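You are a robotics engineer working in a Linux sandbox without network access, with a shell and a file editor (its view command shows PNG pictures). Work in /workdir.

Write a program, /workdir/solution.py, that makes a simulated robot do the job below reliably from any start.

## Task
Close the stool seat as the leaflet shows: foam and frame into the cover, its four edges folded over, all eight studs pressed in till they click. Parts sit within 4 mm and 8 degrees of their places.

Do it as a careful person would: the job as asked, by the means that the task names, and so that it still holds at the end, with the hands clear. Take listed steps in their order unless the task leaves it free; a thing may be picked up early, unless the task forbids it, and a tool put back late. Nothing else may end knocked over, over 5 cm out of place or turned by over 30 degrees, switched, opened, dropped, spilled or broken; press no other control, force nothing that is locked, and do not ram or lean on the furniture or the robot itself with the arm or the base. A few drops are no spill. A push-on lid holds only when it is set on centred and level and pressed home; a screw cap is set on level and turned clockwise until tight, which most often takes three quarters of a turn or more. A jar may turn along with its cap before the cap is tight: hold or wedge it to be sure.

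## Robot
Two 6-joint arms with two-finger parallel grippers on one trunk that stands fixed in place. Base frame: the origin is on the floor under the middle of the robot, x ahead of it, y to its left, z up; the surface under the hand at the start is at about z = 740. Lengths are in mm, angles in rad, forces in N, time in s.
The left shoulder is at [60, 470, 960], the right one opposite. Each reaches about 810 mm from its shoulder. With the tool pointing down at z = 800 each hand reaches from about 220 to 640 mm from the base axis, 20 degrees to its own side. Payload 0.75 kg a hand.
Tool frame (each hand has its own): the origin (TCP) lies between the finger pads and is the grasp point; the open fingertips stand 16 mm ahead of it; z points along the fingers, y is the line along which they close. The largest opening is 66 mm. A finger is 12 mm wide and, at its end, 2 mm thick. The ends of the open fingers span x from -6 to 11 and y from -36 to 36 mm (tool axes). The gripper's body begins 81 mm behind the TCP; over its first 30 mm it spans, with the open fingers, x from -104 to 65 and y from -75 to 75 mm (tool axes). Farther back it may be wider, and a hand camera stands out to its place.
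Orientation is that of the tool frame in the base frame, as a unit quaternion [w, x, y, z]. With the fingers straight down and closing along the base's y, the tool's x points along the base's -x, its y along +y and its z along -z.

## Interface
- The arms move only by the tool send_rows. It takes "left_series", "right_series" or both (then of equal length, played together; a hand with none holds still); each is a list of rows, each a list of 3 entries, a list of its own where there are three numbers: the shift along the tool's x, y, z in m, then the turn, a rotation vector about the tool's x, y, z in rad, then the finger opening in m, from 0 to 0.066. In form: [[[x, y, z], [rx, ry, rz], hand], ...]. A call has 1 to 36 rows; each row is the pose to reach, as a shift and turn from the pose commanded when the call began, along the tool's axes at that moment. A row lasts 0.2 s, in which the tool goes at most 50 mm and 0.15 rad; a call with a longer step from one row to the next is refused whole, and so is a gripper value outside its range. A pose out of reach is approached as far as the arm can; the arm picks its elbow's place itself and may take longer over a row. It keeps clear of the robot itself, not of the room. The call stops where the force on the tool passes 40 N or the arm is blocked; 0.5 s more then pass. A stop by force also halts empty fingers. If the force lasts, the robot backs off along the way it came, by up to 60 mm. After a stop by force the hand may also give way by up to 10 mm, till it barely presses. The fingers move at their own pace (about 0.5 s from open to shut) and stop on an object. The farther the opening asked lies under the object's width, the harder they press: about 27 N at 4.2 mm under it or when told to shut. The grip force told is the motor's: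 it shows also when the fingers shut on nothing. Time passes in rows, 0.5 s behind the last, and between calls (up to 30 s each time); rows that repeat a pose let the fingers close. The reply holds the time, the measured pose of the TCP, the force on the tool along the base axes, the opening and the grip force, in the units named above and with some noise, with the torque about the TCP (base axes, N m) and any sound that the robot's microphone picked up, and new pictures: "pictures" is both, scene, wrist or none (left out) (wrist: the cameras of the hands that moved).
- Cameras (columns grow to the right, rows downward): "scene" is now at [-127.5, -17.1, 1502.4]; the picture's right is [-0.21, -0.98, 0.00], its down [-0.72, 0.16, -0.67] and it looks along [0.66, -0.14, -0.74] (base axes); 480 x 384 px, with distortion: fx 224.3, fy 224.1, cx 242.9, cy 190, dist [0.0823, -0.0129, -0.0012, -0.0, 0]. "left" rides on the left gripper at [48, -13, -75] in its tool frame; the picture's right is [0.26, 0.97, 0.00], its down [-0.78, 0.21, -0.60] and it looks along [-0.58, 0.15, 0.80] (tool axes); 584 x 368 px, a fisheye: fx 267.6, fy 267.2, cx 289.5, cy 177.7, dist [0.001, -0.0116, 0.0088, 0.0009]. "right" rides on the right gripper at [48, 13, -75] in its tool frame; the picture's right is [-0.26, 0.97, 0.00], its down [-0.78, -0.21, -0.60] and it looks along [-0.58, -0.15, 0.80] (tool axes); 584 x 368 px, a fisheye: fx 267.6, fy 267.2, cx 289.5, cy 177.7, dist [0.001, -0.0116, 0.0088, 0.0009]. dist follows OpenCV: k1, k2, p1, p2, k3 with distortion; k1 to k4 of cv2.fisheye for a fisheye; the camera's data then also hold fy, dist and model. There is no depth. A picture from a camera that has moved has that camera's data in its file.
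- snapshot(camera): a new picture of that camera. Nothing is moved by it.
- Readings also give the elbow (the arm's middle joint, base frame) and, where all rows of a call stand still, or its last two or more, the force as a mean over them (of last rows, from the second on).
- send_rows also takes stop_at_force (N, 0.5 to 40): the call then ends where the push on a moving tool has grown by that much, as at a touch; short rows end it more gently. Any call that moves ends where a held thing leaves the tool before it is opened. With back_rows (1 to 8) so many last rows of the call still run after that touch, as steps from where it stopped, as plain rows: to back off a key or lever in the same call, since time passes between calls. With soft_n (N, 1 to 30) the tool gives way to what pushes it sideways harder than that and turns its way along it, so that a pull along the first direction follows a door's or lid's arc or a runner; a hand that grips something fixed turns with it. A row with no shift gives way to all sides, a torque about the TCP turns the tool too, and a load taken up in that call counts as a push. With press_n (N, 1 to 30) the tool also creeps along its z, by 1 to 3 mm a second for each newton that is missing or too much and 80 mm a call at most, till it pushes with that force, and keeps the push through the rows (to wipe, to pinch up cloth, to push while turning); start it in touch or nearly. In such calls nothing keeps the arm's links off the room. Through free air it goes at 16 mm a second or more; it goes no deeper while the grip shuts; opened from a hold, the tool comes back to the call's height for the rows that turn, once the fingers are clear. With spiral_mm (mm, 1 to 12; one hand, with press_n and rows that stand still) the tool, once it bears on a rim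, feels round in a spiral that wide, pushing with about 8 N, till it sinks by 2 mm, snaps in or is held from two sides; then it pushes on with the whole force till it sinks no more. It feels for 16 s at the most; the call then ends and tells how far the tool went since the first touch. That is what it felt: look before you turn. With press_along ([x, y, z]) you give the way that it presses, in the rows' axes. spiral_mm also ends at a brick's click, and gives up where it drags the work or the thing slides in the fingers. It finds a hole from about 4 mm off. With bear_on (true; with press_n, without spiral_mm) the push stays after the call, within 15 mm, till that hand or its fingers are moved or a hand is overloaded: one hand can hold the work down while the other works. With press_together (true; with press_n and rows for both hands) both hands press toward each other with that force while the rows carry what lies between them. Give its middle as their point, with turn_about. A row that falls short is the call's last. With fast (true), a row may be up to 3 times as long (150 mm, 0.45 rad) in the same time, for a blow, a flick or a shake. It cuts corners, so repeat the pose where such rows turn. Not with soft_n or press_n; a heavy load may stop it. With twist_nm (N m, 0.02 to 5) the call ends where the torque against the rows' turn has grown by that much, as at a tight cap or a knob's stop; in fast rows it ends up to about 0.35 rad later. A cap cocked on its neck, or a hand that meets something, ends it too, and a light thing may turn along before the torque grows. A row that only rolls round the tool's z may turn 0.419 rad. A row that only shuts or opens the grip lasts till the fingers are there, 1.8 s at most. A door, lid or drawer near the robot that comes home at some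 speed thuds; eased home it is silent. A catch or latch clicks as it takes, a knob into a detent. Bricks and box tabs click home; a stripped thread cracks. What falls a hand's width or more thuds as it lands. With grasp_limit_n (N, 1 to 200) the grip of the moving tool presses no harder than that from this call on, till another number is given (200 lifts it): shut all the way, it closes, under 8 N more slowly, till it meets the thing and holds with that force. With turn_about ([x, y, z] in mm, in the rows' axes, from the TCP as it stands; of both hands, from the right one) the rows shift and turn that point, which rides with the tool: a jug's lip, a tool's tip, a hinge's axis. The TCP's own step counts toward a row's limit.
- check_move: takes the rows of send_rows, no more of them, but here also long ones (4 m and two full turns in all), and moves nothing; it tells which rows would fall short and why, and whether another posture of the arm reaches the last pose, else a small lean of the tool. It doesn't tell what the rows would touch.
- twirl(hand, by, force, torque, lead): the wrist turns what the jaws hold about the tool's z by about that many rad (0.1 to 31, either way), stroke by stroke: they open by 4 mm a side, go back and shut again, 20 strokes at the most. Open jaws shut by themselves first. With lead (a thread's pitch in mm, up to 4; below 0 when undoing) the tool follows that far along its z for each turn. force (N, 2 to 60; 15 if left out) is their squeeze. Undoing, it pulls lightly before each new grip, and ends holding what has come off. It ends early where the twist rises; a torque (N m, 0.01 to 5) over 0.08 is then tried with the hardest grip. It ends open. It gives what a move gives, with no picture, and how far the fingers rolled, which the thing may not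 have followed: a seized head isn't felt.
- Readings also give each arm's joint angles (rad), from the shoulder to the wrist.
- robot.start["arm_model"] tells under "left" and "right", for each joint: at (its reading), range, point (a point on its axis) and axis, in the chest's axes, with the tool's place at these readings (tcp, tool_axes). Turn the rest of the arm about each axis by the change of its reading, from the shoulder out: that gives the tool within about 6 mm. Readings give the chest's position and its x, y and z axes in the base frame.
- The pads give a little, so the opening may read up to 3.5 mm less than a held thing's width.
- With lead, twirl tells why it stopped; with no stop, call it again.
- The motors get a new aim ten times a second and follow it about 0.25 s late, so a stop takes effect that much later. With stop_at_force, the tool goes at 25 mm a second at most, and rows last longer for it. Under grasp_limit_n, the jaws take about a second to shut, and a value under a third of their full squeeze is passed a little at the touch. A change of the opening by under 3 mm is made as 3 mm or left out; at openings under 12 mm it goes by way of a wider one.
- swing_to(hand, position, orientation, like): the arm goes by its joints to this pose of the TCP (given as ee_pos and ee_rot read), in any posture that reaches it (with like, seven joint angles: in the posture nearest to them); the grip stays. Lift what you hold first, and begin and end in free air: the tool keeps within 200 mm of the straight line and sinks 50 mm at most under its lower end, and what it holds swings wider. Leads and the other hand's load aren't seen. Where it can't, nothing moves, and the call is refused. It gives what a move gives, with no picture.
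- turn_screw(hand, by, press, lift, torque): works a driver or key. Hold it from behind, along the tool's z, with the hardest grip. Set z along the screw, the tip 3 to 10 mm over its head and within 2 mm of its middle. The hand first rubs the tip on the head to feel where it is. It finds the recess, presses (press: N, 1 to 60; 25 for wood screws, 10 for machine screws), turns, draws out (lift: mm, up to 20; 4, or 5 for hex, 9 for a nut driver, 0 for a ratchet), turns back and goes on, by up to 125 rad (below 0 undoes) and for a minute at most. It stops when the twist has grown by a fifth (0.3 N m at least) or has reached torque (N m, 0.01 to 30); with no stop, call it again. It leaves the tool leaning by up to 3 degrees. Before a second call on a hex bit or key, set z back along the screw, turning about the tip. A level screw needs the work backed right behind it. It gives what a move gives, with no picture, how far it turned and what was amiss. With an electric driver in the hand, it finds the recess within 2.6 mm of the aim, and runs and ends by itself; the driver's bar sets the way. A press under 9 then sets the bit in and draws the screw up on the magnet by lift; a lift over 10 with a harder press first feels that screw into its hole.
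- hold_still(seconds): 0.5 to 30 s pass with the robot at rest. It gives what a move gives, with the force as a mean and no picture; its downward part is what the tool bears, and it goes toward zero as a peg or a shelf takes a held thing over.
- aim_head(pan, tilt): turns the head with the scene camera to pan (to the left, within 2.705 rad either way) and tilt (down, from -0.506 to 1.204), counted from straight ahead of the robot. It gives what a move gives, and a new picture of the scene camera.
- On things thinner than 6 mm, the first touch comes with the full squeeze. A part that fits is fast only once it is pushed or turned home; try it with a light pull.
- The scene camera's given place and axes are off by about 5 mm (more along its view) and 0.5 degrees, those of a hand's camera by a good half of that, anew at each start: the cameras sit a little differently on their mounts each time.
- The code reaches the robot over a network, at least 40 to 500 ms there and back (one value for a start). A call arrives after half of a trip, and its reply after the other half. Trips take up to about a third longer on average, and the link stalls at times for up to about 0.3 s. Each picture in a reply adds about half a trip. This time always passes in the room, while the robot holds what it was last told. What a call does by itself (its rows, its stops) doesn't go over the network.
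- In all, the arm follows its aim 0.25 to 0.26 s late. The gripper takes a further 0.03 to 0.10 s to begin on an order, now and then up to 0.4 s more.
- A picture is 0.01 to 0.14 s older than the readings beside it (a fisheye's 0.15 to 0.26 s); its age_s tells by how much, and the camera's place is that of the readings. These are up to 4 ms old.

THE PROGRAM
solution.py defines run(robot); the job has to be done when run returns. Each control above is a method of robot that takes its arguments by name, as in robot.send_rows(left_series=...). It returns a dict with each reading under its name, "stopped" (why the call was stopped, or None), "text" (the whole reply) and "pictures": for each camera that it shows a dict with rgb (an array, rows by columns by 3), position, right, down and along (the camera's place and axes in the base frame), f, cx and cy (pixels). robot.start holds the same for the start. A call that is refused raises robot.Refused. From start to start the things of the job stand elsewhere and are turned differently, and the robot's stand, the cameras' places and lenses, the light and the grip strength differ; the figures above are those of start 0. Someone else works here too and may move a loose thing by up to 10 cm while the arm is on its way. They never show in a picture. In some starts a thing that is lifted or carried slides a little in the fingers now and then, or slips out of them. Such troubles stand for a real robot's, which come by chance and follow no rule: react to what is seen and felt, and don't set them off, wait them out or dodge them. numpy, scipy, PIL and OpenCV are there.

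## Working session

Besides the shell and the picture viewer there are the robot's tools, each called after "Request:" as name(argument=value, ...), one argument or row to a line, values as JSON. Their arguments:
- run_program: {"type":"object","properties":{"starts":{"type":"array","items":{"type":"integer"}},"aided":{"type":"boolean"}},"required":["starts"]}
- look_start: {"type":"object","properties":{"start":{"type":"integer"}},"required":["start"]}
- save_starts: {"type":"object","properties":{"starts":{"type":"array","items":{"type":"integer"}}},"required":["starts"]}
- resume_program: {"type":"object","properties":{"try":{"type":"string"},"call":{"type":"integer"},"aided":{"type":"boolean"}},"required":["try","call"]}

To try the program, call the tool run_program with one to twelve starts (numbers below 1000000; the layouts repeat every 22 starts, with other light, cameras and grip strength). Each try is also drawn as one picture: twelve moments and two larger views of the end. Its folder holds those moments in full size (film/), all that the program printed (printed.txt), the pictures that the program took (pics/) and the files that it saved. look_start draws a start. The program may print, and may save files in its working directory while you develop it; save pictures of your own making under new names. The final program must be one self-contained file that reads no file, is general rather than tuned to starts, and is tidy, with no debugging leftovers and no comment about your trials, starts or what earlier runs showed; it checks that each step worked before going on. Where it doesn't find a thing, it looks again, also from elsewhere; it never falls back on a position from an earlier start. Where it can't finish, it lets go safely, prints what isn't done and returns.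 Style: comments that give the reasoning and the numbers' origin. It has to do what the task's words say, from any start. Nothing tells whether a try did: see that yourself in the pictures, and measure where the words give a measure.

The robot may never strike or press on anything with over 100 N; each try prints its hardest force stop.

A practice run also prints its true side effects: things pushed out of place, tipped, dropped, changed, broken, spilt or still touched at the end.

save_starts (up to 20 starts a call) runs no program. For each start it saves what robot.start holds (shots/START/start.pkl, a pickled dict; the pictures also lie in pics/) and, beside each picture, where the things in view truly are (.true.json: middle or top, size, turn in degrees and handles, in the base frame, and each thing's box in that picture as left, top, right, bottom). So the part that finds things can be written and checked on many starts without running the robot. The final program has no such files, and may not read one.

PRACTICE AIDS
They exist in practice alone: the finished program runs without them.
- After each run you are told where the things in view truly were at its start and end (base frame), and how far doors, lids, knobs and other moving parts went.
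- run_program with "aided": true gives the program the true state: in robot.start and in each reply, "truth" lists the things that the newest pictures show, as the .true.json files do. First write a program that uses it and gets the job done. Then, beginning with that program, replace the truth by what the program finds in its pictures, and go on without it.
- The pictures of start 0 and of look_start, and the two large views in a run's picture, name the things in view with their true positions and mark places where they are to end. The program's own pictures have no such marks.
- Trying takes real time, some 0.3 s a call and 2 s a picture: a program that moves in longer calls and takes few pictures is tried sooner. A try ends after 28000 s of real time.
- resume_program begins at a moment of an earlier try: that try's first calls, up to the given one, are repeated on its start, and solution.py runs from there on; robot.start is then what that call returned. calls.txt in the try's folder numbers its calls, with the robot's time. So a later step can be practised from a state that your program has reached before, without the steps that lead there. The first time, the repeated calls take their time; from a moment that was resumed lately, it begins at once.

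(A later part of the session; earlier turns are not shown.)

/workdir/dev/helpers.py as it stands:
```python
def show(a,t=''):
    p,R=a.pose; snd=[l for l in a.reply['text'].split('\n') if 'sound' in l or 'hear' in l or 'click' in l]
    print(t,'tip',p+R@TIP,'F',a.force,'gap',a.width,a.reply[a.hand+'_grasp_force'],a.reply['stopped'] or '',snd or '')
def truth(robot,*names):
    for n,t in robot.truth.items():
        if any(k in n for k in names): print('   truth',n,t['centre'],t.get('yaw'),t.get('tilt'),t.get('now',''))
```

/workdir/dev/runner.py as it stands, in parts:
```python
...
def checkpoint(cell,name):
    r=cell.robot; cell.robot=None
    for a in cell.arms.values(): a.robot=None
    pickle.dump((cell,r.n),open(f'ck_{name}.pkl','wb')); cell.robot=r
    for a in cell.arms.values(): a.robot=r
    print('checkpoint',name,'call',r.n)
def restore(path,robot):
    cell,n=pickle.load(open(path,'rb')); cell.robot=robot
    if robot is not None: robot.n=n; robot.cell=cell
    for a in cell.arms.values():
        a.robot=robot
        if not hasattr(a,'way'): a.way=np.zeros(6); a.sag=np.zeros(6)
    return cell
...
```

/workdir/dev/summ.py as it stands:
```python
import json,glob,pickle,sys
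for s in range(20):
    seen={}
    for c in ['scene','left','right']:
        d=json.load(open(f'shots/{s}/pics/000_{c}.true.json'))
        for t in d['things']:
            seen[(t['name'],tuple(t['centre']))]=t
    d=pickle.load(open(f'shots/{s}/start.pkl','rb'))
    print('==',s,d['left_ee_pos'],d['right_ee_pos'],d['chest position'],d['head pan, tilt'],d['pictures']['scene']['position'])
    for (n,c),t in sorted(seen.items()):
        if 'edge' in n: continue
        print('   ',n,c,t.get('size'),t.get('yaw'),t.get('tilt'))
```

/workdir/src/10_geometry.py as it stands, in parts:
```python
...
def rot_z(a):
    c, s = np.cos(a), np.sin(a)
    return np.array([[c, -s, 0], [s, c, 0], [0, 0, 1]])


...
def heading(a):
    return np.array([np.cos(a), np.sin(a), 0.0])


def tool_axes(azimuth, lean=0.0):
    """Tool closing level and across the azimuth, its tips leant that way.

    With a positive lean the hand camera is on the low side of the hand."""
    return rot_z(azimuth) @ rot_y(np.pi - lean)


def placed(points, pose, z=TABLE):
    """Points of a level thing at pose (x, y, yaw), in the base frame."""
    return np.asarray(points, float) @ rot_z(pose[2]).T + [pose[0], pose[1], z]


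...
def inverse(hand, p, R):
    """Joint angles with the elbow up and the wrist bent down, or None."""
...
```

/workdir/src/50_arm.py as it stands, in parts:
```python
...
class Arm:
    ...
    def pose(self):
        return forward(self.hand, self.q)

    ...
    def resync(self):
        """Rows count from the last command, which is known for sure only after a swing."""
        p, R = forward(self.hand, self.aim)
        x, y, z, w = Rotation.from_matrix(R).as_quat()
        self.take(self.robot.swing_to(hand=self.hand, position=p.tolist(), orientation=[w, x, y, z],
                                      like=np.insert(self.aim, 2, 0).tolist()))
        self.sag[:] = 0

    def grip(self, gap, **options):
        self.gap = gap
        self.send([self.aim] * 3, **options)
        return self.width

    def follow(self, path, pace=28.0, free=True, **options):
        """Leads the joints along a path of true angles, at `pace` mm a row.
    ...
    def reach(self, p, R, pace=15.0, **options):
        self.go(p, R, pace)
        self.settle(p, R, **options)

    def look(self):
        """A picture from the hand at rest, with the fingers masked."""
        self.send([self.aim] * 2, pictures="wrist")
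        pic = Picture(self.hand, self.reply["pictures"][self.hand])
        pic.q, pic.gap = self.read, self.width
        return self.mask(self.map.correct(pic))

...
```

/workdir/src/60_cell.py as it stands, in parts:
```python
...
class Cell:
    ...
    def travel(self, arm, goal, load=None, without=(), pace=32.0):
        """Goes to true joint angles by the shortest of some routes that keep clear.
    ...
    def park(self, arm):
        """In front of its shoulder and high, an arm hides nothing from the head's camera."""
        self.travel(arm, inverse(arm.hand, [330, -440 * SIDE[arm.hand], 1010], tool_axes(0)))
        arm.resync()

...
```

```bash
cd /workdir; cat src/60_cell.py
```

```text
# ---------------------------------------------------------------- the workplace

VIEW = unit(np.array([-0.33, 0.0, 0.94]))       # the middle of the view past the open fingers
# Where the things can be: the table between the robot's base plate and the leaflet.
FIELDS = {"cover": ((410, 0), (170, 600), 180), "foam": ((410, 0), (170, 620), 180),
          "frame": ((410, 0), (170, 620), 180), "leaflet": ((690, 0), (190, 320), 50)}


class Cell:
    """The robot and what it knows of the things around it."""

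    def __init__(self, robot):
        self.robot = robot
        self.map = Map(robot.start)
        self.arms = {hand: Arm(robot, hand, self.map) for hand in SIDE}
        self.keys, self.heights = {}, {}        # each thing's entry in the map, its origin's z
        self.outlines = dict(OUTLINES)
        self.folded, self.wall = set(), -612.0
        self.random = np.random.default_rng(0)

    # ------------------------------------------------------------ things

    def pose(self, name):
        return self.map.values[self.keys[name]]

    def place(self, name, pose, z=TABLE):
        """Enters a thing anew, as after it has moved; its old sightings still calibrate."""
        self.keys[name], self.heights[name] = (name, len(self.map.values)), z
        self.map.add(self.keys[name], pose, THING_SPREAD)

    def boxes(self, name):
        pose = self.pose(name)
        if name == "leaflet":       # the board, and the stand behind it
            return [box(pose, (-3, -211, 0), (8, 211, 303), rot_y(30 * DEG)),
                    box(pose, (100, -211, 0), (200, 211, 170))]
        if name == "cover":
            shut = [box(pose, (-143, -128, 0), (143, 128, FRAME_TOP + 2 if self.folded else RIM))]
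            return shut + [box(pose, (HINGE[k % 2], -(118, 133)[k % 2], RIM - 12),
                               (HINGE[k % 2] + 41, (118, 133)[k % 2], RIM + 23), rot_z(k * np.pi / 2))
                           for k in range(4) if k not in self.folded]
        x, y, z = {"foam": (135, 120, 40), "frame": (136, 121, 20), "block": (90, 20, 24)}[name[:5].strip()]
        return [box(pose, (-x, -y, self.heights[name] - TABLE), (x, y, self.heights[name] - TABLE + z))]

    def obstacles(self, hand, without=()):
        """All that this arm has to keep clear of, the other arm included."""
        other = self.arms["left" if hand == "right" else "right"]
        elbow, wrist, p, R, _ = links(other.hand, other.q)
        found = [BASE_PLATE, HEAD_POST, box(NOWHERE, (-500, -2000, 0), (2000, self.wall, 1500)),
                 (p + R @ [-20, 0, -105], np.array([85, 78, 122]), R)] + ARM_FEET
        found += [(wrist + (elbow - wrist) * s, np.full(3, 50), np.eye(3)) for s in np.linspace(0, 1, 4)]
        found += [] if "table" in without else [TABLE_TOP]
        return Obstacles(found + [b for name in self.keys if name not in without for b in self.boxes(name)])

    # ------------------------------------------------------------ going places

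    def travel(self, arm, goal, load=None, without=(), pace=32.0):
        """Goes to true joint angles by the shortest of some routes that keep clear.

        load: balls in tool axes for what the hand carries."""
        obstacles, balls = self.obstacles(arm.hand, without), hand_balls(arm.hand, arm.gap)
        balls = balls if load is None else np.vstack([balls, load])

        def clearance(q):
            return obstacles.clearance(arm_balls(arm.hand, q, balls))

        def clear(a, b):
            """20 mm are kept for lag and corner cutting, less only near a tight end."""
            for q in np.linspace(a, b, int(np.abs((b - a) * JOINT_REACH).sum() / 18) + 2)[::-1]:
                away = [np.abs((q - end) * JOINT_REACH).sum() for end in (start, goal)]
                if clearance(q) < min(20, *(c - 1 + 0.1 * d for c, d in zip(at_ends, away))):
                    return False
            return True

        start = arm.q
        at_ends = clearance(start), clearance(goal)
        for route in self.routes(arm.hand, start, goal):
            if all(clear(a, b) for a, b in zip(route, route[1:])):
                path = [q for a, b in zip(route, route[1:]) for q in np.linspace(a, b, 9)[1:]]
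                if not arm.follow(path, pace):
                    raise Trouble("the %s arm was stopped on its way: %s" % (arm.hand, arm.reply["stopped"]))
                return
        raise Trouble("no clear way for the %s arm" % arm.hand)

    def routes(self, hand, start, goal):
        """The direct way, ways with the ends lifted or drawn back, then ways round at random."""
        def off(q, up, back):
            p, R = forward(hand, q)
            return inverse(hand, p + up * UP - back * unit((p - shoulder(hand)) * [1, 1, 0]), R)

        yield [start, goal]
        shifts = [(0, 0), (50, 0), (60, 60), (130, 30), (130, 130), (220, 100)]
        pairs = sorted(itertools.product(shifts, shifts), key=lambda pair: np.sum(pair))[1:]
        lifted = [[start, off(start, *a), off(goal, *b), goal] for a, b in pairs]
        lifted = [route for route in lifted if all(q is not None for q in route)]
        yield from lifted
        for _ in range(300 if lifted else 0):
            route = lifted[self.random.integers(len(lifted))]
            via = (route[1] + route[2]) / 2 + self.random.normal([0, -0.3, 0, 0, 0, 0], 0.35)
            if within_range(via):
                yield route[:2] + [via] + route[2:]

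    def park(self, arm):
        """In front of its shoulder and high, an arm hides nothing from the head's camera."""
        self.travel(arm, inverse(arm.hand, [330, -440 * SIDE[arm.hand], 1010], tool_axes(0)))
        arm.resync()

    def view(self, hand, target, R, distance):
        """Joint angles at which the hand camera looks at a point, or None."""
        q = inverse(hand, target - R @ (self.map.seat(hand)[0] + distance * VIEW), R)
        return q if within_range(q) else None

    # ------------------------------------------------------------ seeing

    def overview(self):
        return self.map.correct(Picture("scene", self.robot.snapshot(camera="scene")["pictures"]["scene"]))

    def spot(self, pic, name, z=TABLE):
        """Searches the head camera's picture for a thing. Gives its best fit, if that is good."""
        centre, span, turn = FIELDS[name]
        outline = self.outlines[name]
        fits = [fit_level(pic, outline, pose, z, (4, 3, 2, 2), mm=[6, 6, 0.3], degrees=[0.03, 0.03, 2])
                for pose in search(pic, outline, centre, span, np.arange(-turn / 2, turn / 2, 5) * DEG, z, 6.0, 6)]
        best = max(fits, key=lambda fit: fit.count)
        return best if best.count > 0.6 * len(best.seen) else None

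    def sight(self, pic, name, span=16.0):
        """Fits a thing near its known place in a hand picture; None if it is not there."""
        pose, z, outline, best = self.pose(name), self.heights[name], self.outlines[name], None
        turn = min(span / 5, 30)
        for guess in search(pic, outline, pose, (span, span), pose[2] + np.arange(-turn, turn + 0.1, 3) * DEG, z, best=3):
            fit = fit_level(pic, outline, guess, z, (12, 8, 5, 3, 2, 2))
            if best is None or fit.count > best.count:
                best = fit
            if fit.share > 0.85:
                break
        return best if best.share > 0.55 and best.count > 0.3 * len(best.seen) else None

    def see_fingers(self, pic):
        """The fingertips in the picture tell how the camera sits on the hand."""
        p, R = self.map.seat(pic.name)
        fits = [fit_pose(pic, finger_outline(pic.gap), R.T, -R.T @ (p + shift), (14, 10, 6, 4, 2, 2),
                         mm=3, degrees=0.3, free=np.ones_like(pic.free))
                for shift in np.vstack([np.zeros(3), 3.5 * np.eye(3), -3.5 * np.eye(3)])]
        best = max(fits, key=lambda fit: fit.count)
        if best.count > 0.9 * len(best.seen):
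            self.map.note(pic, best)
            return True
        return False

    def survey(self):
        """Finds the parts from the head, then calibrates each arm by looking at them."""
        self.robot.aim_head(pan=0.0, tilt=0.85)
        for arm in self.arms.values():
            arm.grip(66)
            self.park(arm)
        pic = self.overview()
        for name in FIELDS:
            fit = self.spot(pic, name)
            if fit is None:
                raise Trouble("the %s is not to be seen" % name)
            self.place(name, fit.pose)
            self.map.note(pic, fit, self.keys[name])
        for arm in self.arms.values():
            self.calibrate(arm)
            self.park(arm)

    def calibrate(self, arm, count=8):
        """Looks at the parts from postures that differ as much as may be."""
        obstacles, balls = self.obstacles(arm.hand), hand_balls(arm.hand, 66)
        parts = ("cover", "foam", "frame")
        near = sorted(parts, key=lambda n: np.linalg.norm(self.pose(n)[:2] - shoulder(arm.hand)[:2]))[:2]
        choices = []
        for _ in range(600):
            name = near[self.random.integers(2)]
            target = placed([0, 0, 40], self.pose(name))
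            bearing = np.arctan2(*(target - shoulder(arm.hand))[1::-1])
            turn, lean, tip, distance = self.random.uniform([-100, -30, -25, 220], [100, 25, 25, 330])
            R = tool_axes(bearing + turn * DEG, lean * DEG) @ rot([tip * DEG, 0, 0])
            q = self.view(arm.hand, target, R, distance)
            # The arm may as yet be 40 mm from where it is read.
            if q is not None and obstacles.clearance(arm_balls(arm.hand, q, balls)) > 60:
                choices.append((q, name))
        picked = []
        for k in range(count):
            taken = np.array([arm.q] + [q for q, _ in picked])
            picked.append(max((c for c in choices if c[1] == near[k % 2]) , default=choices[0],
                              key=lambda c: np.linalg.norm((taken - c[0]) * [2, 2, 1.5, 1, 1.3, 0.7], axis=1).min()))
        fingers = 0
        for k in range(count):
            q, name = picked.pop(int(np.argmin([np.abs(q - arm.q).max() for q, _ in picked])))
            self.travel(arm, q)
            pic = arm.look()
            if fingers < 2:
                fingers += self.see_fingers(pic)
            for other in sorted(parts, key=lambda n: n != name):
                if arm.mask(pic, 5 if fingers else 20).shows(
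                        placed(self.outlines[other].points, self.pose(other))).mean() > 0.45:
                    fit = self.sight(pic, other, 60 if k < 3 else 24)
                    if fit:
                        self.map.note(pic, fit, self.keys[other])
```

```bash
cd /workdir; cat solution.py; cat dev/lib.py dev/runner.py dev/helpers.py dev/exp.py dev/sheet.py
```

```text
import sys; sys.path.insert(0,'/workdir/dev')
from runner import run
# dev helper: loads the program's parts into one namespace
import glob,pickle,json,sys
for _f in sorted(glob.glob('/workdir/src/*.py')): exec(compile(open(_f).read(),_f,'exec'))
np.set_printoptions(precision=2,suppress=True,linewidth=170)
def save(n,im): cv2.imwrite(n,np.ascontiguousarray(np.clip(im,0,255).astype(np.uint8)[...,::-1]))
def zoom(im,k): return cv2.resize(np.clip(im,0,255).astype(np.uint8),None,fx=k,fy=k,interpolation=cv2.INTER_CUBIC)
def tile(ims,cols):
    h=max(i.shape[0] for i in ims);w=max(i.shape[1] for i in ims)
    W=np.zeros((h*((len(ims)+cols-1)//cols),w*min(cols,len(ims)),3),np.uint8)
    for k,i in enumerate(ims): W[h*(k//cols):h*(k//cols)+i.shape[0],w*(k%cols):w*(k%cols)+i.shape[1]]=np.clip(i,0,255)
    return W
def dots(im,uv,k,col,r=1):
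    for u in np.reshape(uv,(-1,2)):
        if np.abs(u).max()<5000: cv2.circle(im,tuple(int(round(v)) for v in ((u+.5)*k-.5)*16),r*16,col,-1,cv2.LINE_AA,4)
# dev wrapper: logs all calls, keeps checkpoints; experiments live in /workdir/dev/exp.py
import sys,os,time,traceback,types; sys.path.insert(0,'/workdir/dev')
import lib
from lib import *
class Rec:
    def __init__(s,robot): s.r=robot; s.start=robot.start; s.Refused=robot.Refused; s.log=[]; s.n=0; s.tag=''; s.truth={}; s.cell=None; s.note(robot.start)
    def note(s,r):
        for t in (r.get('truth') or []):
            if isinstance(t,dict) and 'name' in t: s.truth[t['name']]=t
    def __getattr__(s,name):
        f=getattr(s.r,name)
        def call(**k):
            r=f(**k); s.n+=1; s.note(r); s.log.append(dict(n=s.n,call=name,args=k,reply=r,tag=s.tag,aims={h:a.aim.copy() for h,a in s.cell.arms.items()} if s.cell else None)); return r
        return call
def checkpoint(cell,name):
    r=cell.robot; cell.robot=None
    for a in cell.arms.values(): a.robot=None
    pickle.dump((cell,r.n),open(f'ck_{name}.pkl','wb')); cell.robot=r
    for a in cell.arms.values(): a.robot=r
    print('checkpoint',name,'call',r.n)
def restore(path,robot):
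    cell,n=pickle.load(open(path,'rb')); cell.robot=robot
    if robot is not None: robot.n=n; robot.cell=cell
    for a in cell.arms.values():
        a.robot=robot
        if not hasattr(a,'way'): a.way=np.zeros(6); a.sag=np.zeros(6)
    return cell
def run(robot):
    r=Rec(robot); ns=dict(vars(lib)); ns.update(checkpoint=checkpoint,restore=restore); t=time.time()
    try:
        exec(open('/workdir/dev/helpers.py').read(),ns); exec(compile(open('/workdir/dev/exp.py').read(),'exp.py','exec'),ns); ns['experiment'](r)
    except Exception: traceback.print_exc(file=sys.stdout)
    pickle.dump(r.log,open('log.pkl','wb')); print('calls',r.n,'real %.0f s'%(time.time()-t))
def show(a,t=''):
    p,R=a.pose; snd=[l for l in a.reply['text'].split('\n') if 'sound' in l or 'hear' in l or 'click' in l]
    print(t,'tip',p+R@TIP,'F',a.force,'gap',a.width,a.reply[a.hand+'_grasp_force'],a.reply['stopped'] or '',snd or '')
def truth(robot,*names):
    for n,t in robot.truth.items():
        if any(k in n for k in names): print('   truth',n,t['centre'],t.get('yaw'),t.get('tilt'),t.get('now',''))
def experiment(robot):
    c=restore('/workdir/runs/011_start3/ck_foam.pkl',robot); del c.keys['foam']
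    for a in c.arms.values(): a.resync()
    a=c.arms['right']; f=c.pose('frame').copy(); cv=c.pose('cover').copy()
    R=tool_axes(f[2],0); p=placed([0,-96,8],f)-R@TIP
    c.travel(a,inverse('right',p+60*UP,R)); a.reach(p+25*UP,R); a.go(p,R,5,free=False); show(a,'in')
    a.grip(0); p0,R0=a.pose; held=[R0.T@rot_z(f[2]),R0.T@(np.r_[f[:2],TABLE]-p0)]
    def inhand():
        pic=a.look(); sp,sR=c.map.seat('right')
        fit=fit_pose(pic,FRAME_NEAR,sR.T@held[0],sR.T@(held[1]-sp),(16,10,6,4,2,2),mm=3,degrees=1.5)
        held[:]=sR@fit.R,sp+sR@fit.shift; p,R=a.pose; A=R@held[0]
        print('held',fit.count,fit.share,p+R@held[1]+10*A[:,2],np.arctan2(A[1,0],A[0,0])/DEG,A[:2,2]/DEG); robot.snapshot(camera='scene'); truth(robot,'frame')
    inhand(); a.go(p+30*UP,R,6); a.go(p+110*UP,R); inhand()
    def tool(z):
        A=rot_z(cv[2]-np.pi); R=A@held[0].T; return np.r_[cv[:2],z]-R@held[1],R
    a.go(*tool(850),pace=20); inhand()
    for z in (815,796):
        a.reach(*tool(z),pace=6,point=held[1],lever=170,within=1.2); p,R=a.pose; print(z,p+R@held[1],cv)
    inhand()
    for z in (792,788,784,781):
        a.go(*tool(z),pace=3,free=False); p,R=a.pose; print(z,p+R@held[1],a.force)
    inhand()
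    a.grip(60); a.go(a.pose[0]+100*UP); a.grip(66); a.look(); robot.snapshot(camera='scene'); truth(robot,'frame','foam','seat cover')
    checkpoint(c,'frame')
    # fold the right edge with shut fingers along an arc
    k=0 if np.sin(cv[2])<0 else 2; out=heading(cv[2]+k*np.pi/2); piv=placed([0,0,RIM],cv)+141*out
    az=np.arctan2(-out[1],-out[0]); R=tool_axes(az,28*DEG); a.grip(0)
    def at(o,u): return piv+o*out+u*UP-R@TIP
    c.travel(a,inverse('right',at(52,50),R)); a.reach(at(44,8),R); show(a,'behind')
    for o,u in ((36,16),(29,24),(19,31),(6,33),(-8,29),(-18,24),(-22,19)):
        a.go(at(o,u),R,5,free=False); show(a,(o,u)); robot.snapshot(camera='scene'); truth(robot,'right cover')
    a.go(a.pose[0]+100*UP); a.grip(66); a.look()
    robot.hold_still(seconds=10); robot.snapshot(camera='scene'); truth(robot,'cover','frame')
    checkpoint(c,'flap')
import sys
from PIL import Image, ImageDraw
def sheet(files,out,cols=3,scale=1.0):
    ims=[Image.open(f).convert('RGB') for f in files]
    w=int(max(i.width for i in ims)*scale);h=int(max(i.height for i in ims)*scale)
    W=Image.new('RGB',(w*min(cols,len(ims)),h*((len(ims)+cols-1)//cols)))
    for k,i in enumerate(ims):
        if scale!=1: i=i.resize((int(i.width*scale),int(i.height*scale)),Image.LANCZOS)
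        ImageDraw.Draw(i).text((3,3),files[k].split('/')[-1],fill=(255,255,0))
        W.paste(i,(w*(k%cols),h*(k//cols)))
    W.save(out)
if __name__=='__main__':
    sheet(sys.argv[4:],sys.argv[1],int(sys.argv[2]),float(sys.argv[3]))
```

```bash
cd /workdir; ls runs/015_start3 runs/015_start3/pics | head -80; ls shots; ls shots/3 shots/3/pics; ls view | head -50; cat shots/3/pics/*scene*.true.json | head -c 5000
```

```text
runs/015_start3:
calls.txt
ck_flap.pkl
ck_frame.pkl
film
film.png
log.pkl
pics
printed.txt
solution.py

runs/015_start3/pics:
111_scene.json
111_scene.png
120_right.json
120_right.png
121_scene.json
121_scene.png
124_right.json
124_right.png
125_scene.json
125_scene.png
127_right.json
127_right.png
128_scene.json
128_scene.png
133_right.json
133_right.png
134_scene.json
134_scene.png
139_right.json
139_right.png
140_scene.json
140_scene.png
144_right.json
144_right.png
145_scene.json
145_scene.png
157_scene.json
157_scene.png
159_scene.json
159_scene.png
161_scene.json
161_scene.png
163_scene.json
163_scene.png
165_scene.json
165_scene.png
167_scene.json
167_scene.png
169_scene.json
169_scene.png
172_right.json
172_right.png
175_scene.json
175_scene.png
0
1
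10
11
12
13
14
15
16
17
18
19
2
3
4
5
6
7
8
9
shots/3:
pics
start.pkl

shots/3/pics:
000_left.json
000_left.png
000_left.true.json
000_right.json
000_right.png
000_right.true.json
000_scene.json
000_scene.png
000_scene.true.json
a.png
b.png
rights.png
scenes0.png
scenes1.png
top_left.png
top_right.png
{"time_s": 0.0, "things": [{"name": "sewn seat cover", "centre": [394.0, -57.0, 764.0], "size": [284.0, 254.0, 49.0], "yaw": -101.0, "tilt": 0, "foot_top_z": [740.0, 789.0], "box": [188, 145, 269, 206]}, {"name": "cored foam cushion", "centre": [360.0, 262.0, 760.0], "size": [270.0, 240.0, 40.0], "yaw": -4.0, "tilt": 0, "foot_top_z": [740.0, 780.0], "box": [99, 159, 181, 234]}, {"name": "webbed stool frame", "centre": [344.0, -415.0, 750.0], "size": [272.0, 242.0, 20.0], "yaw": -2.0, "tilt": 0, "foot_top_z": [740.0, 760.0], "box": [284, 143, 368, 207]}, {"name": "seat stud", "centre": [689.0, 220.0, 754.0], "size": [20.0, 20.0, 28.0], "yaw": -39.0, "tilt": 0, "foot_top_z": [740.0, 768.0], "box": [156, 127, 162, 133]}, {"name": "seat stud", "centre": [613.0, 215.0, 754.0], "size": [20.0, 20.0, 28.0], "yaw": -160.0, "tilt": 0, "foot_top_z": [740.0, 768.0], "box": [157, 139, 163, 145]}, {"name": "seat stud", "centre": [614.0, 292.0, 754.0], "size": [20.0, 20.0, 28.0], "yaw": -133.0, "tilt": 0, "foot_top_z": [740.0, 768.0], "box": [137, 141, 143, 147]}, {"name": "seat stud", "centre": [554.0, 158.0, 754.0], "size": [20.0, 20.0, 28.0], "yaw": -42.0, "tilt": 0, "foot_top_z": [740.0, 768.0], "box": [171, 148, 176, 154]}, {"name": "seat stud", "centre": [692.0, -342.0, 754.0], "size": [20.0, 20.0, 28.0], "yaw": 0.0, "tilt": 0, "foot_top_z": [740.0, 768.0], "box": [280, 112, 285, 119]}, {"name": "seat stud", "centre": [621.0, -356.0, 754.0], "size": [20.0, 20.0, 28.0], "yaw": -108.0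, "tilt": 0, "foot_top_z": [740.0, 768.0], "box": [287, 122, 292, 129]}, {"name": "seat stud", "centre": [606.0, -290.0, 754.0], "size": [20.0, 20.0, 28.0], "yaw": -31.0, "tilt": 0, "foot_top_z": [740.0, 768.0], "box": [273, 126, 278, 133]}, {"name": "right cover edge", "centre": [365.0, -215.0, 790.0], "handles": [[362.0, -230.0, 803.0]], "moves": "turns", "axis": [0.98, -0.19, 0.0], "pivot": [368.0, -196.0, 789.0], "now": 132.0, "shut_open": [0.0, 140.0], "box": [266, 147, 280, 199]}, {"name": "notched rail", "centre": [418.0, 785.0, 764.0], "size": [117.0, 16.0, 48.0], "yaw": -90.0, "tilt": 0, "foot_top_z": [740.0, 788.0], "box": [-7, 194, 5, 205]}, {"name": "front cover edge", "centre": [251.0, -30.0, 790.0], "handles": [[236.0, -27.0, 803.0]], "moves": "turns", "axis": [-0.19, -0.98, 0.0], "pivot": [270.0, -34.0, 789.0], "now": 132.0, "shut_open": [0.0, 140.0], "box": [191, 198, 266, 207]}, {"name": "back cover edge", "centre": [537.0, -84.0, 790.0], "handles": [[552.0, -87.0, 803.0]], "moves": "turns", "axis": [0.19, 0.98, 0.0], "pivot": [518.0, -80.0, 789.0], "now": 132.0, "shut_open": [0.0, 140.0], "box": [200, 134, 264, 146]}, {"name": "long cleat", "centre": [353.0, 872.0, 746.0], "size": [236.0, 24.0, 12.0], "yaw": -90.0, "tilt": 0, "foot_top_z": [740.0, 752.0]}, {"name": "stud block", "centre": [546.0, -360.0, 752.0], "size": [180.0, 40.0, 24.0], "yaw": -90.0, "tilt": 0, "foot_top_z": [740.0, 764.0], "box": [273, 130, 317, 146]}]}
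```

View /workdir/start0/pics/000_scene.png

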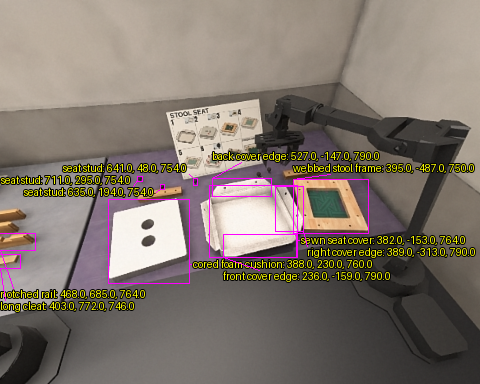

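```bash
cd /workdir; python3 dev/sheet.py view/a.png 2 1.0 runs/015_start3/pics/144_right.png runs/015_start3/pics/172_right.png runs/015_start3/pics/157_scene.png runs/015_start3/pics/175_scene.png; cat runs/015_start3/printed.txt | tail -50; python3 dev/summ.py | head -120
```

```text
in tip [ 344.26 -511.12  747.52] F [ 1.7 -0.5  5.1] gap 66.0 0.0  
held 74 1.0 [ 348.12 -415.3   748.73] -2.2100253989149174 [-0.18 -0.11]
   truth webbed stool frame [344.0, -413.0, 750.0] -2.0 0 
held 74 0.9736842105263158 [ 346.26 -415.7   856.34] -2.0815883839752667 [-0.27  0.75]
   truth webbed stool frame [342.0, -414.0, 858.0] -2.0 1 
held 62 0.8266666666666667 [393.68 -59.07 857.66] -100.91949095068186 [ 0.32 -0.13]
   truth webbed stool frame [391.0, -57.0, 858.0] -101.0 0 
815 [395.45 -56.61 814.81] [396.18 -56.99   1.38]
796 [396.44 -56.17 796.1 ] [396.18 -56.99   1.38]
held 55 0.7432432432432432 [396.36 -55.04 807.32] -100.28552879994999 [-0.11 -0.44]
   truth webbed stool frame [394.0, -55.0, 806.0] -101.0 0 
792 [395.94 -57.35 792.14] [ 1.1  1.1 -1.1]
788 [396.79 -57.04 789.33] [-4.4 -8.4 -1.8]
784 [396.65 -56.88 786.11] [2.2 0.9 2. ]
781 [396.66 -56.51 783.33] [0.8 0.6 9.6]
held 62 0.8266666666666667 [396.34 -57.8  790.65] -100.58331509982378 [0.07 0.19]
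   truth webbed stool frame [394.0, -56.0, 791.0] -101.0 0 
   truth sewn seat cover [395.0, -58.0, 764.0] -101.0 0 
   truth cored foam cushion [396.0, -56.0, 764.0] 79.0 0 
   truth webbed stool frame [394.0, -56.0, 794.0] -101.0 0 
checkpoint frame call 118
behind tip [ 364.57 -237.86  800.73] F [-13.7 -18.7  29. ] gap 0.0 19.8  
(36, 16) tip [ 362.25 -231.91  801.89] F [-6.7 -9.6  6. ] gap 0.0 19.5  
   truth right cover edge [365.0, -208.0, 787.0] None None 140.0
(29, 24) tip [ 361.61 -222.53  805.63] F [-6.5 -5.7 -0.1] gap 0.0 19.4  
   truth right cover edge [365.0, -206.0, 787.0] None None 140.0
(19, 31) tip [ 361.64 -212.61  810.08] F [-3.8 -3.1 -2.1] gap 0.0 19.5  
   truth right cover edge [365.0, -206.0, 787.0] None None 140.0
(6, 33) tip [ 361.16 -200.14  812.  ] F [-2.  -2.4 -1.8] gap 0.0 19.7  
   truth right cover edge [365.0, -206.0, 787.0] None None 140.0
(-8, 29) tip [ 364.38 -186.67  802.57] F [-5.6 -4.   3.3] gap 0.0 19.7  
   truth right cover edge [365.0, -206.0, 787.0] None None 140.0
(-18, 24) tip [ 368.45 -175.75  806.49] F [-4.9 -4.3  1.3] gap 0.0 19.8  
   truth right cover edge [365.0, -206.0, 787.0] None None 140.0
(-22, 19) tip [ 370.32 -173.03  797.63] F [-8.  -6.8 13.3] gap 0.0 20.1  
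   truth right cover edge [365.0, -206.0, 787.0] None None 140.0
   truth sewn seat cover [396.0, -48.0, 764.0] -101.0 0 
   truth webbed stool frame [395.0, -47.0, 794.0] -101.0 0 
   truth right cover edge [365.0, -206.0, 787.0] None None 140.0
   truth left cover edge [427.0, 109.0, 790.0] None None 132.3
   truth front cover edge [253.0, -20.0, 790.0] None None 132.3
   truth back cover edge [539.0, -77.0, 790.0] None None 132.3
checkpoint flap call 146
calls 146 real 80 s
== 0 [370.7, 653.3, 939.9] [425.9, -249.2, 998.1] [-0.0, -0.1, 959.9] [-0.211, 0.834] [-127.5  -17.1 1502.4]
    cored foam cushion (388.0, 230.0, 760.0) [270.0, 240.0, 40.0] 6.0 0
    long cleat (403.0, 772.0, 746.0) [236.0, 24.0, 12.0] -90.0 0
    notched rail (468.0, 685.0, 764.0) [117.0, 16.0, 48.0] -90.0 0
    seat stud (533.0, 244.0, 754.0) [20.0, 20.0, 28.0] 105.0 180
    seat stud (622.0, -252.0, 754.0) [20.0, 20.0, 28.0] 161.0 0
    seat stud (635.0, 194.0, 754.0) [20.0, 20.0, 28.0] 98.0 0
    seat stud (641.0, 48.0, 754.0) [20.0, 20.0, 28.0] -8.0 0
    seat stud (643.0, -310.0, 754.0) [20.0, 20.0, 28.0] 178.0 0
    seat stud (688.0, -388.0, 754.0) [20.0, 20.0, 28.0] 44.0 0
    seat stud (711.0, 295.0, 754.0) [20.0, 20.0, 28.0] 6.0 0
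    seat stud (735.0, -474.0, 754.0) [20.0, 20.0, 28.0] -68.0 0
    sewn seat cover (382.0, -153.0, 764.0) [284.0, 254.0, 49.0] -88.0 0
    webbed stool frame (395.0, -487.0, 750.0) [272.0, 242.0, 20.0] -13.0 0
== 1 [346.9, 72.5, 1002.4] [357.6, -216.3, 1038.9] [0.0, 0.1, 960.1] [-0.122, 0.745] [-121.9  -10.4 1510. ]
    cored foam cushion (391.0, 292.0, 760.0) [270.0, 240.0, 40.0] -1.0 0
    seat stud (564.0, 260.0, 754.0) [20.0, 20.0, 28.0] -17.0 0
    seat stud (580.0, -196.0, 754.0) [20.0, 20.0, 28.0] -95.0 0
    seat stud (640.0, 139.0, 754.0) [20.0, 20.0, 28.0] 67.0 0
    seat stud (698.0, -532.0, 754.0) [20.0, 20.0, 28.0] -106.0 0
    seat stud (713.0, -410.0, 754.0) [20.0, 20.0, 28.0] 43.0 0
    sewn seat cover (418.0, -10.0, 764.0) [284.0, 254.0, 49.0] -86.0 0
    stud block (596.0, -360.0, 752.0) [180.0, 40.0, 24.0] -90.0 0
    stud block (596.0, 300.0, 752.0) [180.0, 40.0, 24.0] -90.0 0
    webbed stool frame (410.0, -327.0, 750.0) [272.0, 242.0, 20.0] -2.0 0
== 2 [350.1, 55.6, 1002.0] [316.0, -160.5, 1063.3] [0.2, 0.2, 959.9] [0.003, 0.92] [-1.3050e+02  3.0000e-01  1.4957e+03]
    cored foam cushion (342.0, 335.0, 760.0) [270.0, 240.0, 40.0] 4.0 0
    seat stud (485.0, -509.0, 754.0) [20.0, 20.0, 28.0] -170.0 0
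    seat stud (533.0, 174.0, 754.0) [20.0, 20.0, 28.0] 135.0 0
    seat stud (585.0, 94.0, 754.0) [20.0, 20.0, 28.0] 151.0 0
    seat stud (597.0, -220.0, 754.0) [20.0, 20.0, 28.0] 54.0 0
    seat stud (609.0, -174.0, 754.0) [20.0, 20.0, 28.0] 101.0 0
    seat stud (641.0, 206.0, 754.0) [20.0, 20.0, 28.0] 112.0 0
    seat stud (739.0, -346.0, 754.0) [20.0, 20.0, 28.0] -21.0 0
    sewn seat cover (402.0, -26.0, 764.0) [284.0, 254.0, 49.0] -97.0 0
    stud block (546.0, -360.0, 752.0) [180.0, 40.0, 24.0] -90.0 0
    stud block (546.0, 300.0, 752.0) [180.0, 40.0, 24.0] -90.0 0
    webbed stool frame (351.0, -339.0, 750.0) [272.0, 242.0, 20.0] -8.0 0
== 3 [373.5, 654.4, 1038.6] [357.7, -216.0, 1050.9] [0.2, 0.0, 959.9] [-0.171, 1.009] [-137.1  -12.1 1489.1]
    cored foam cushion (360.0, 262.0, 760.0) [270.0, 240.0, 40.0] -4.0 0
    long cleat (353.0, 872.0, 746.0) [236.0, 24.0, 12.0] -90.0 0
    notched rail (418.0, 785.0, 764.0) [117.0, 16.0, 48.0] -90.0 0
    seat stud (554.0, 158.0, 754.0) [20.0, 20.0, 28.0] -42.0 0
    seat stud (606.0, -290.0, 754.0) [20.0, 20.0, 28.0] -31.0 0
    seat stud (613.0, 215.0, 754.0) [20.0, 20.0, 28.0] -160.0 0
    seat stud (614.0, 292.0, 754.0) [20.0, 20.0, 28.0] -133.0 0
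    seat stud (621.0, -356.0, 754.0) [20.0, 20.0, 28.0] -108.0 0
    seat stud (689.0, 220.0, 754.0) [20.0, 20.0, 28.0] -39.0 0
    seat stud (692.0, -342.0, 754.0) [20.0, 20.0, 28.0] 0.0 0
    sewn seat cover (394.0, -57.0, 764.0) [284.0, 254.0, 49.0] -101.0 0
    stud block (546.0, -360.0, 752.0) [180.0, 40.0, 24.0] -90.0 0
    webbed stool frame (344.0, -415.0, 750.0) [272.0, 242.0, 20.0] -2.0 0
== 4 [361.3, 670.2, 971.8] [363.1, -207.2, 1043.1] [-0.1, -0.1, 960.0] [-0.117, 0.972] [-134.1   -8.4 1491.8]
    cored foam cushion (357.0, 266.0, 760.0) [270.0, 240.0, 40.0] -6.0 0
    long cleat (353.0, 872.0, 746.0) [236.0, 24.0, 12.0] -90.0 0
    notched rail (418.0, 785.0, 764.0) [117.0, 16.0, 48.0] -90.0 0
    seat stud (472.0, -290.0, 754.0) [20.0, 20.0, 28.0] -70.0 0
    seat stud (580.0, -234.0, 754.0) [20.0, 20.0, 28.0] 90.0 0
    seat stud (616.0, -396.0, 754.0) [20.0, 20.0, 28.0] 83.0 0
    seat stud (672.0, 202.0, 754.0) [20.0, 20.0, 28.0] -21.0 0
    seat stud (710.0, 252.0, 754.0) [20.0, 20.0, 28.0] 4.0 0
    seat stud (745.0, 297.0, 754.0) [20.0, 20.0, 28.0] -15.0 0
    sewn seat cover (393.0, -56.0, 764.0) [284.0, 254.0, 49.0] -82.0 0
    stud block (546.0, -360.0, 752.0) [180.0, 40.0, 24.0] -90.0 0
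    webbed stool frame (344.0, -467.0, 750.0) [272.0, 242.0, 20.0] 174.0 0
== 5 [346.4, 74.3, 976.4] [401.1, -291.8, 995.4] [-0.1, -0.1, 960.1] [-0.175, 0.937] [-132.6  -13.  1494.4]
    cored foam cushion (358.0, 252.0, 760.0) [270.0, 240.0, 40.0] 1.0 0
    seat stud (419.0, 413.0, 754.0) [20.0, 20.0, 28.0] -101.0 0
    seat stud (505.0, 193.0, 754.0) [20.0, 20.0, 28.0] 175.0 180
    seat stud (546.0, 142.0, 754.0) [20.0, 20.0, 28.0] -169.0 0
    seat stud (603.0, -203.0, 754.0) [20.0, 20.0, 28.0] -97.0 0
    seat stud (612.0, -363.0, 754.0) [20.0, 20.0, 28.0] 164.0 0
    seat stud (616.0, 126.0, 754.0) [20.0, 20.0, 28.0] 36.0 0
    seat stud (691.0, -310.0, 754.0) [20.0, 20.0, 28.0] -27.0 0
    sewn seat cover (395.0, -44.0, 764.0) [284.0, 254.0, 49.0] -87.0 0
    stud block (546.0, -360.0, 752.0) [180.0, 40.0, 24.0] -90.0 0
    stud block (564.0, 286.0, 752.0) [180.0, 40.0, 24.0] -85.0 0
    webbed stool frame (350.0, -344.0, 750.0) [272.0, 242.0, 20.0] -5.0 0
== 6 [353.6, 12.8, 979.9] [441.0, -373.1, 1042.0] [-0.0, -0.0, 960.0] [-0.119, 0.946] [-132.5   -8.8 1493.7]
    cored foam cushion (352.0, 225.0, 760.0) [270.0, 240.0, 40.0] 5.0 0
    seat stud (555.0, 129.0, 754.0) [20.0, 20.0, 28.0] 94.0 0
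    seat stud (571.0, -146.0, 754.0) [20.0, 20.0, 28.0] 77.0 0
    seat stud (580.0, -302.0, 754.0) [20.0, 20.0, 28.0] 74.0 0
    seat stud (604.0, -395.0, 754.0) [20.0, 20.0, 28.0] -162.0 180
    seat stud (605.0, 276.0, 754.0) [20.0, 20.0, 28.0] -161.0 0
    seat stud (625.0, -399.0, 754.0) [20.0, 20.0, 28.0] 81.0 0
    seat stud (728.0, 268.0, 754.0) [20.0, 20.0, 28.0] 87.0 0
    sewn seat cover (378.0, -67.0, 764.0) [284.0, 254.0, 49.0] -91.0 0
    stud block (545.0, -429.0, 752.0) [180.0, 40.0, 24.0] -78.0 0
    stud block (546.0, 250.0, 752.0) [180.0, 40.0, 24.0] -90.0 0
    webbed stool frame (326.0, -389.0, 750.0) [272.0, 242.0, 20.0] -3.0 0
== 7 [345.5, 76.0, 982.9] [387.9, -224.7, 994.3] [-0.1, 0.0, 959.9] [0.026, 1.086] [-141.2    1.7 1483.9]
    cored foam cushion (339.0, 360.0, 760.0) [270.0, 240.0, 40.0] 172.0 0
    seat stud (424.0, -225.0, 754.0) [20.0, 20.0, 28.0] -23.0 0
    seat stud (594.0, -175.0, 754.0) [20.0, 20.0, 28.0] 155.0 0
    seat stud (598.0, 219.0, 754.0) [20.0, 20.0, 28.0] -80.0 0
    seat stud (614.0, 283.0, 754.0) [20.0, 20.0, 28.0] -157.0 0
    seat stud (617.0, -333.0, 754.0) [20.0, 20.0, 28.0] 146.0 180
    seat stud (643.0, -380.0, 754.0) [20.0, 20.0, 28.0] -162.0 0
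    sewn seat cover (376.0, 13.0, 764.0) [284.0, 254.0, 49.0] -95.0 0
    stud block (546.0, 300.0, 752.0) [180.0, 40.0, 24.0] -90.0 0
    stud block (556.0, -370.0, 752.0) [180.0, 40.0, 24.0] -87.0 0
    webbed stool frame (332.0, -383.0, 750.0) [272.0, 242.0, 20.0] 2.0 0
== 8 [368.4, 664.1, 1049.2] [365.2, -202.8, 1019.3] [0.2, -0.1, 959.9] [-0.14, 0.92] [-131.1  -10.7 1495.7]
    cored foam cushion (387.0, 305.0, 760.0) [270.0, 240.0, 40.0] 7.0 0
    long cleat (403.0, 872.0, 746.0) [236.0, 24.0, 12.0] -90.0 0
    notched rail (468.0, 785.0, 764.0) [117.0, 16.0, 48.0] -90.0 0
    seat stud (533.0, -395.0, 750.0) [20.0, 20.0, 28.0] 88.0 90
    seat stud (639.0, -414.0, 754.0) [20.0, 20.0, 28.0] -101.0 0
    seat stud (643.0, -177.0, 754.0) [20.0, 20.0, 28.0] -118.0 0
    seat stud (721.0, 304.0, 754.0) [20.0, 20.0, 28.0] -158.0 0
    seat stud (750.0, -403.0, 754.0) [20.0, 20.0, 28.0] 82.0 0
    sewn seat cover (461.0, -52.0, 764.0) [284.0, 254.0, 49.0] -89.0 0
    stud block (577.0, -386.0, 752.0) [180.0, 40.0, 24.0] -97.0 0
    webbed stool frame (377.0, -413.0, 750.0) [272.0, 242.0, 20.0] -2.0 0
== 9 [399.4, 122.1, 956.7] [368.7, -198.1, 983.8] [-0.0, -0.1, 960.1] [-0.014, 1.047] [-1.3860e+02 -1.0000e+00  1.4864e+03]
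    cored foam cushion (376.0, 300.0, 760.0) [270.0, 240.0, 40.0] 1.0 0
    seat stud (572.0, 327.0, 762.0) [20.0, 20.0, 28.0] 86.0 3
    seat stud (584.0, -280.0, 754.0) [20.0, 20.0, 28.0] 27.0 0
    seat stud (601.0, 9.0, 754.0) [20.0, 20.0, 28.0] -119.0 0Exception ignored on flushing sys.stdout:
BrokenPipeError: [Errno 32] Broken pipe
```

View /workdir/runs/015_start3/film.png

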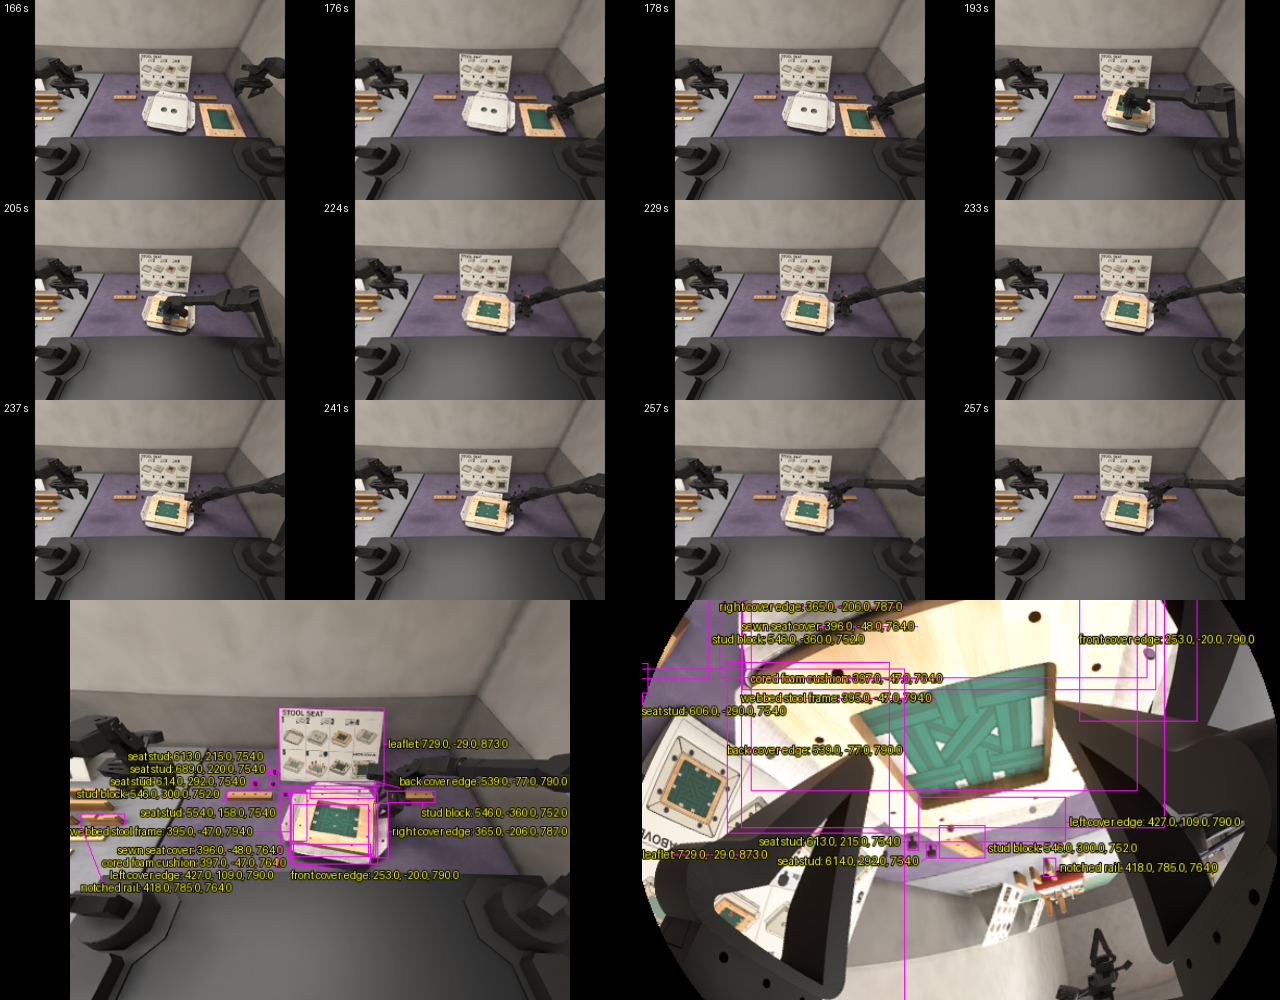

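```bash
cd /workdir; cat > dev/exp.py <<'EOF'
def experiment(robot):
    c=restore('/workdir/runs/015_start3/ck_frame.pkl',robot); del c.keys['frame']
    for a in c.arms.values(): a.resync()
    cv=c.pose('cover').copy()
    def edge(direction): return int(np.argmax([heading(cv[2]+k*np.pi/2)@direction for k in range(4)]))
    def fold(hand,k,name,s,alpha,beta,roll,steps):
        a=c.arms[hand]; out=heading(cv[2]+k*np.pi/2); t=np.cross(UP,out); piv=placed([0,0,RIM],cv)+HINGE[k%2]*out+s*t
        az=np.arctan2(-out[1],-out[0])
        R=rot(out*beta*DEG)@tool_axes(az,alpha*DEG)@rot_z(roll*DEG)
        def at(o,u): return piv+o*out+u*UP-R@TIP
        a.grip(0); q=inverse(hand,at(58,55),R); print(name,'q',q/DEG, 'z',R[:,2])
        c.travel(a,q); a.reach(at(57,35),R,within=1.5); a.go(at(56,2),R,8); show(a,'down')
        arc=((48,4),(42,11),(34,21),(25,29),(13,33),(-3,33),(-15,28),(-22,21),(-25,15))
        if steps:
            for o,u in arc:
                a.go(at(o,u),R,5,free=False); d=a.pose[0]+a.pose[1]@TIP-piv; print((o,u),'%.1f %.1f'%(d@out,d[2]),a.force); robot.snapshot(camera='scene'); truth(robot,name)
        else:
            a.follow([inverse(hand,at(o,u),R) for o,u in arc],5,free=False); d=a.pose[0]+a.pose[1]@TIP-piv; print('end %.1f %.1f'%(d@out,d[2]),a.force)
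        a.go(a.pose[0]+90*UP,free=False); robot.snapshot(camera='scene'); truth(robot,name,'seat cover'); c.folded.add(k)
    fold('right',edge([1,0,0]),'back cover',-40,0,22,180,True)
    fold('right',edge([-1,0,0]),'front cover',0,5,0,180,False)
    fold('right',edge([0,-1,0]),'right cover',0,20,0,0,False)
    a=c.arms['right']; a.grip(66); a.look(); c.park(a)
    fold('left',edge([0,1,0]),'left cover',0,20,0,0,False)
    a=c.arms['left']; a.grip(66); a.look(); c.park(a)
    robot.hold_still(seconds=10); robot.snapshot(camera='scene'); truth(robot,'cover','frame')
    checkpoint(c,'flaps')
EOF
```

```text
(no output)
```

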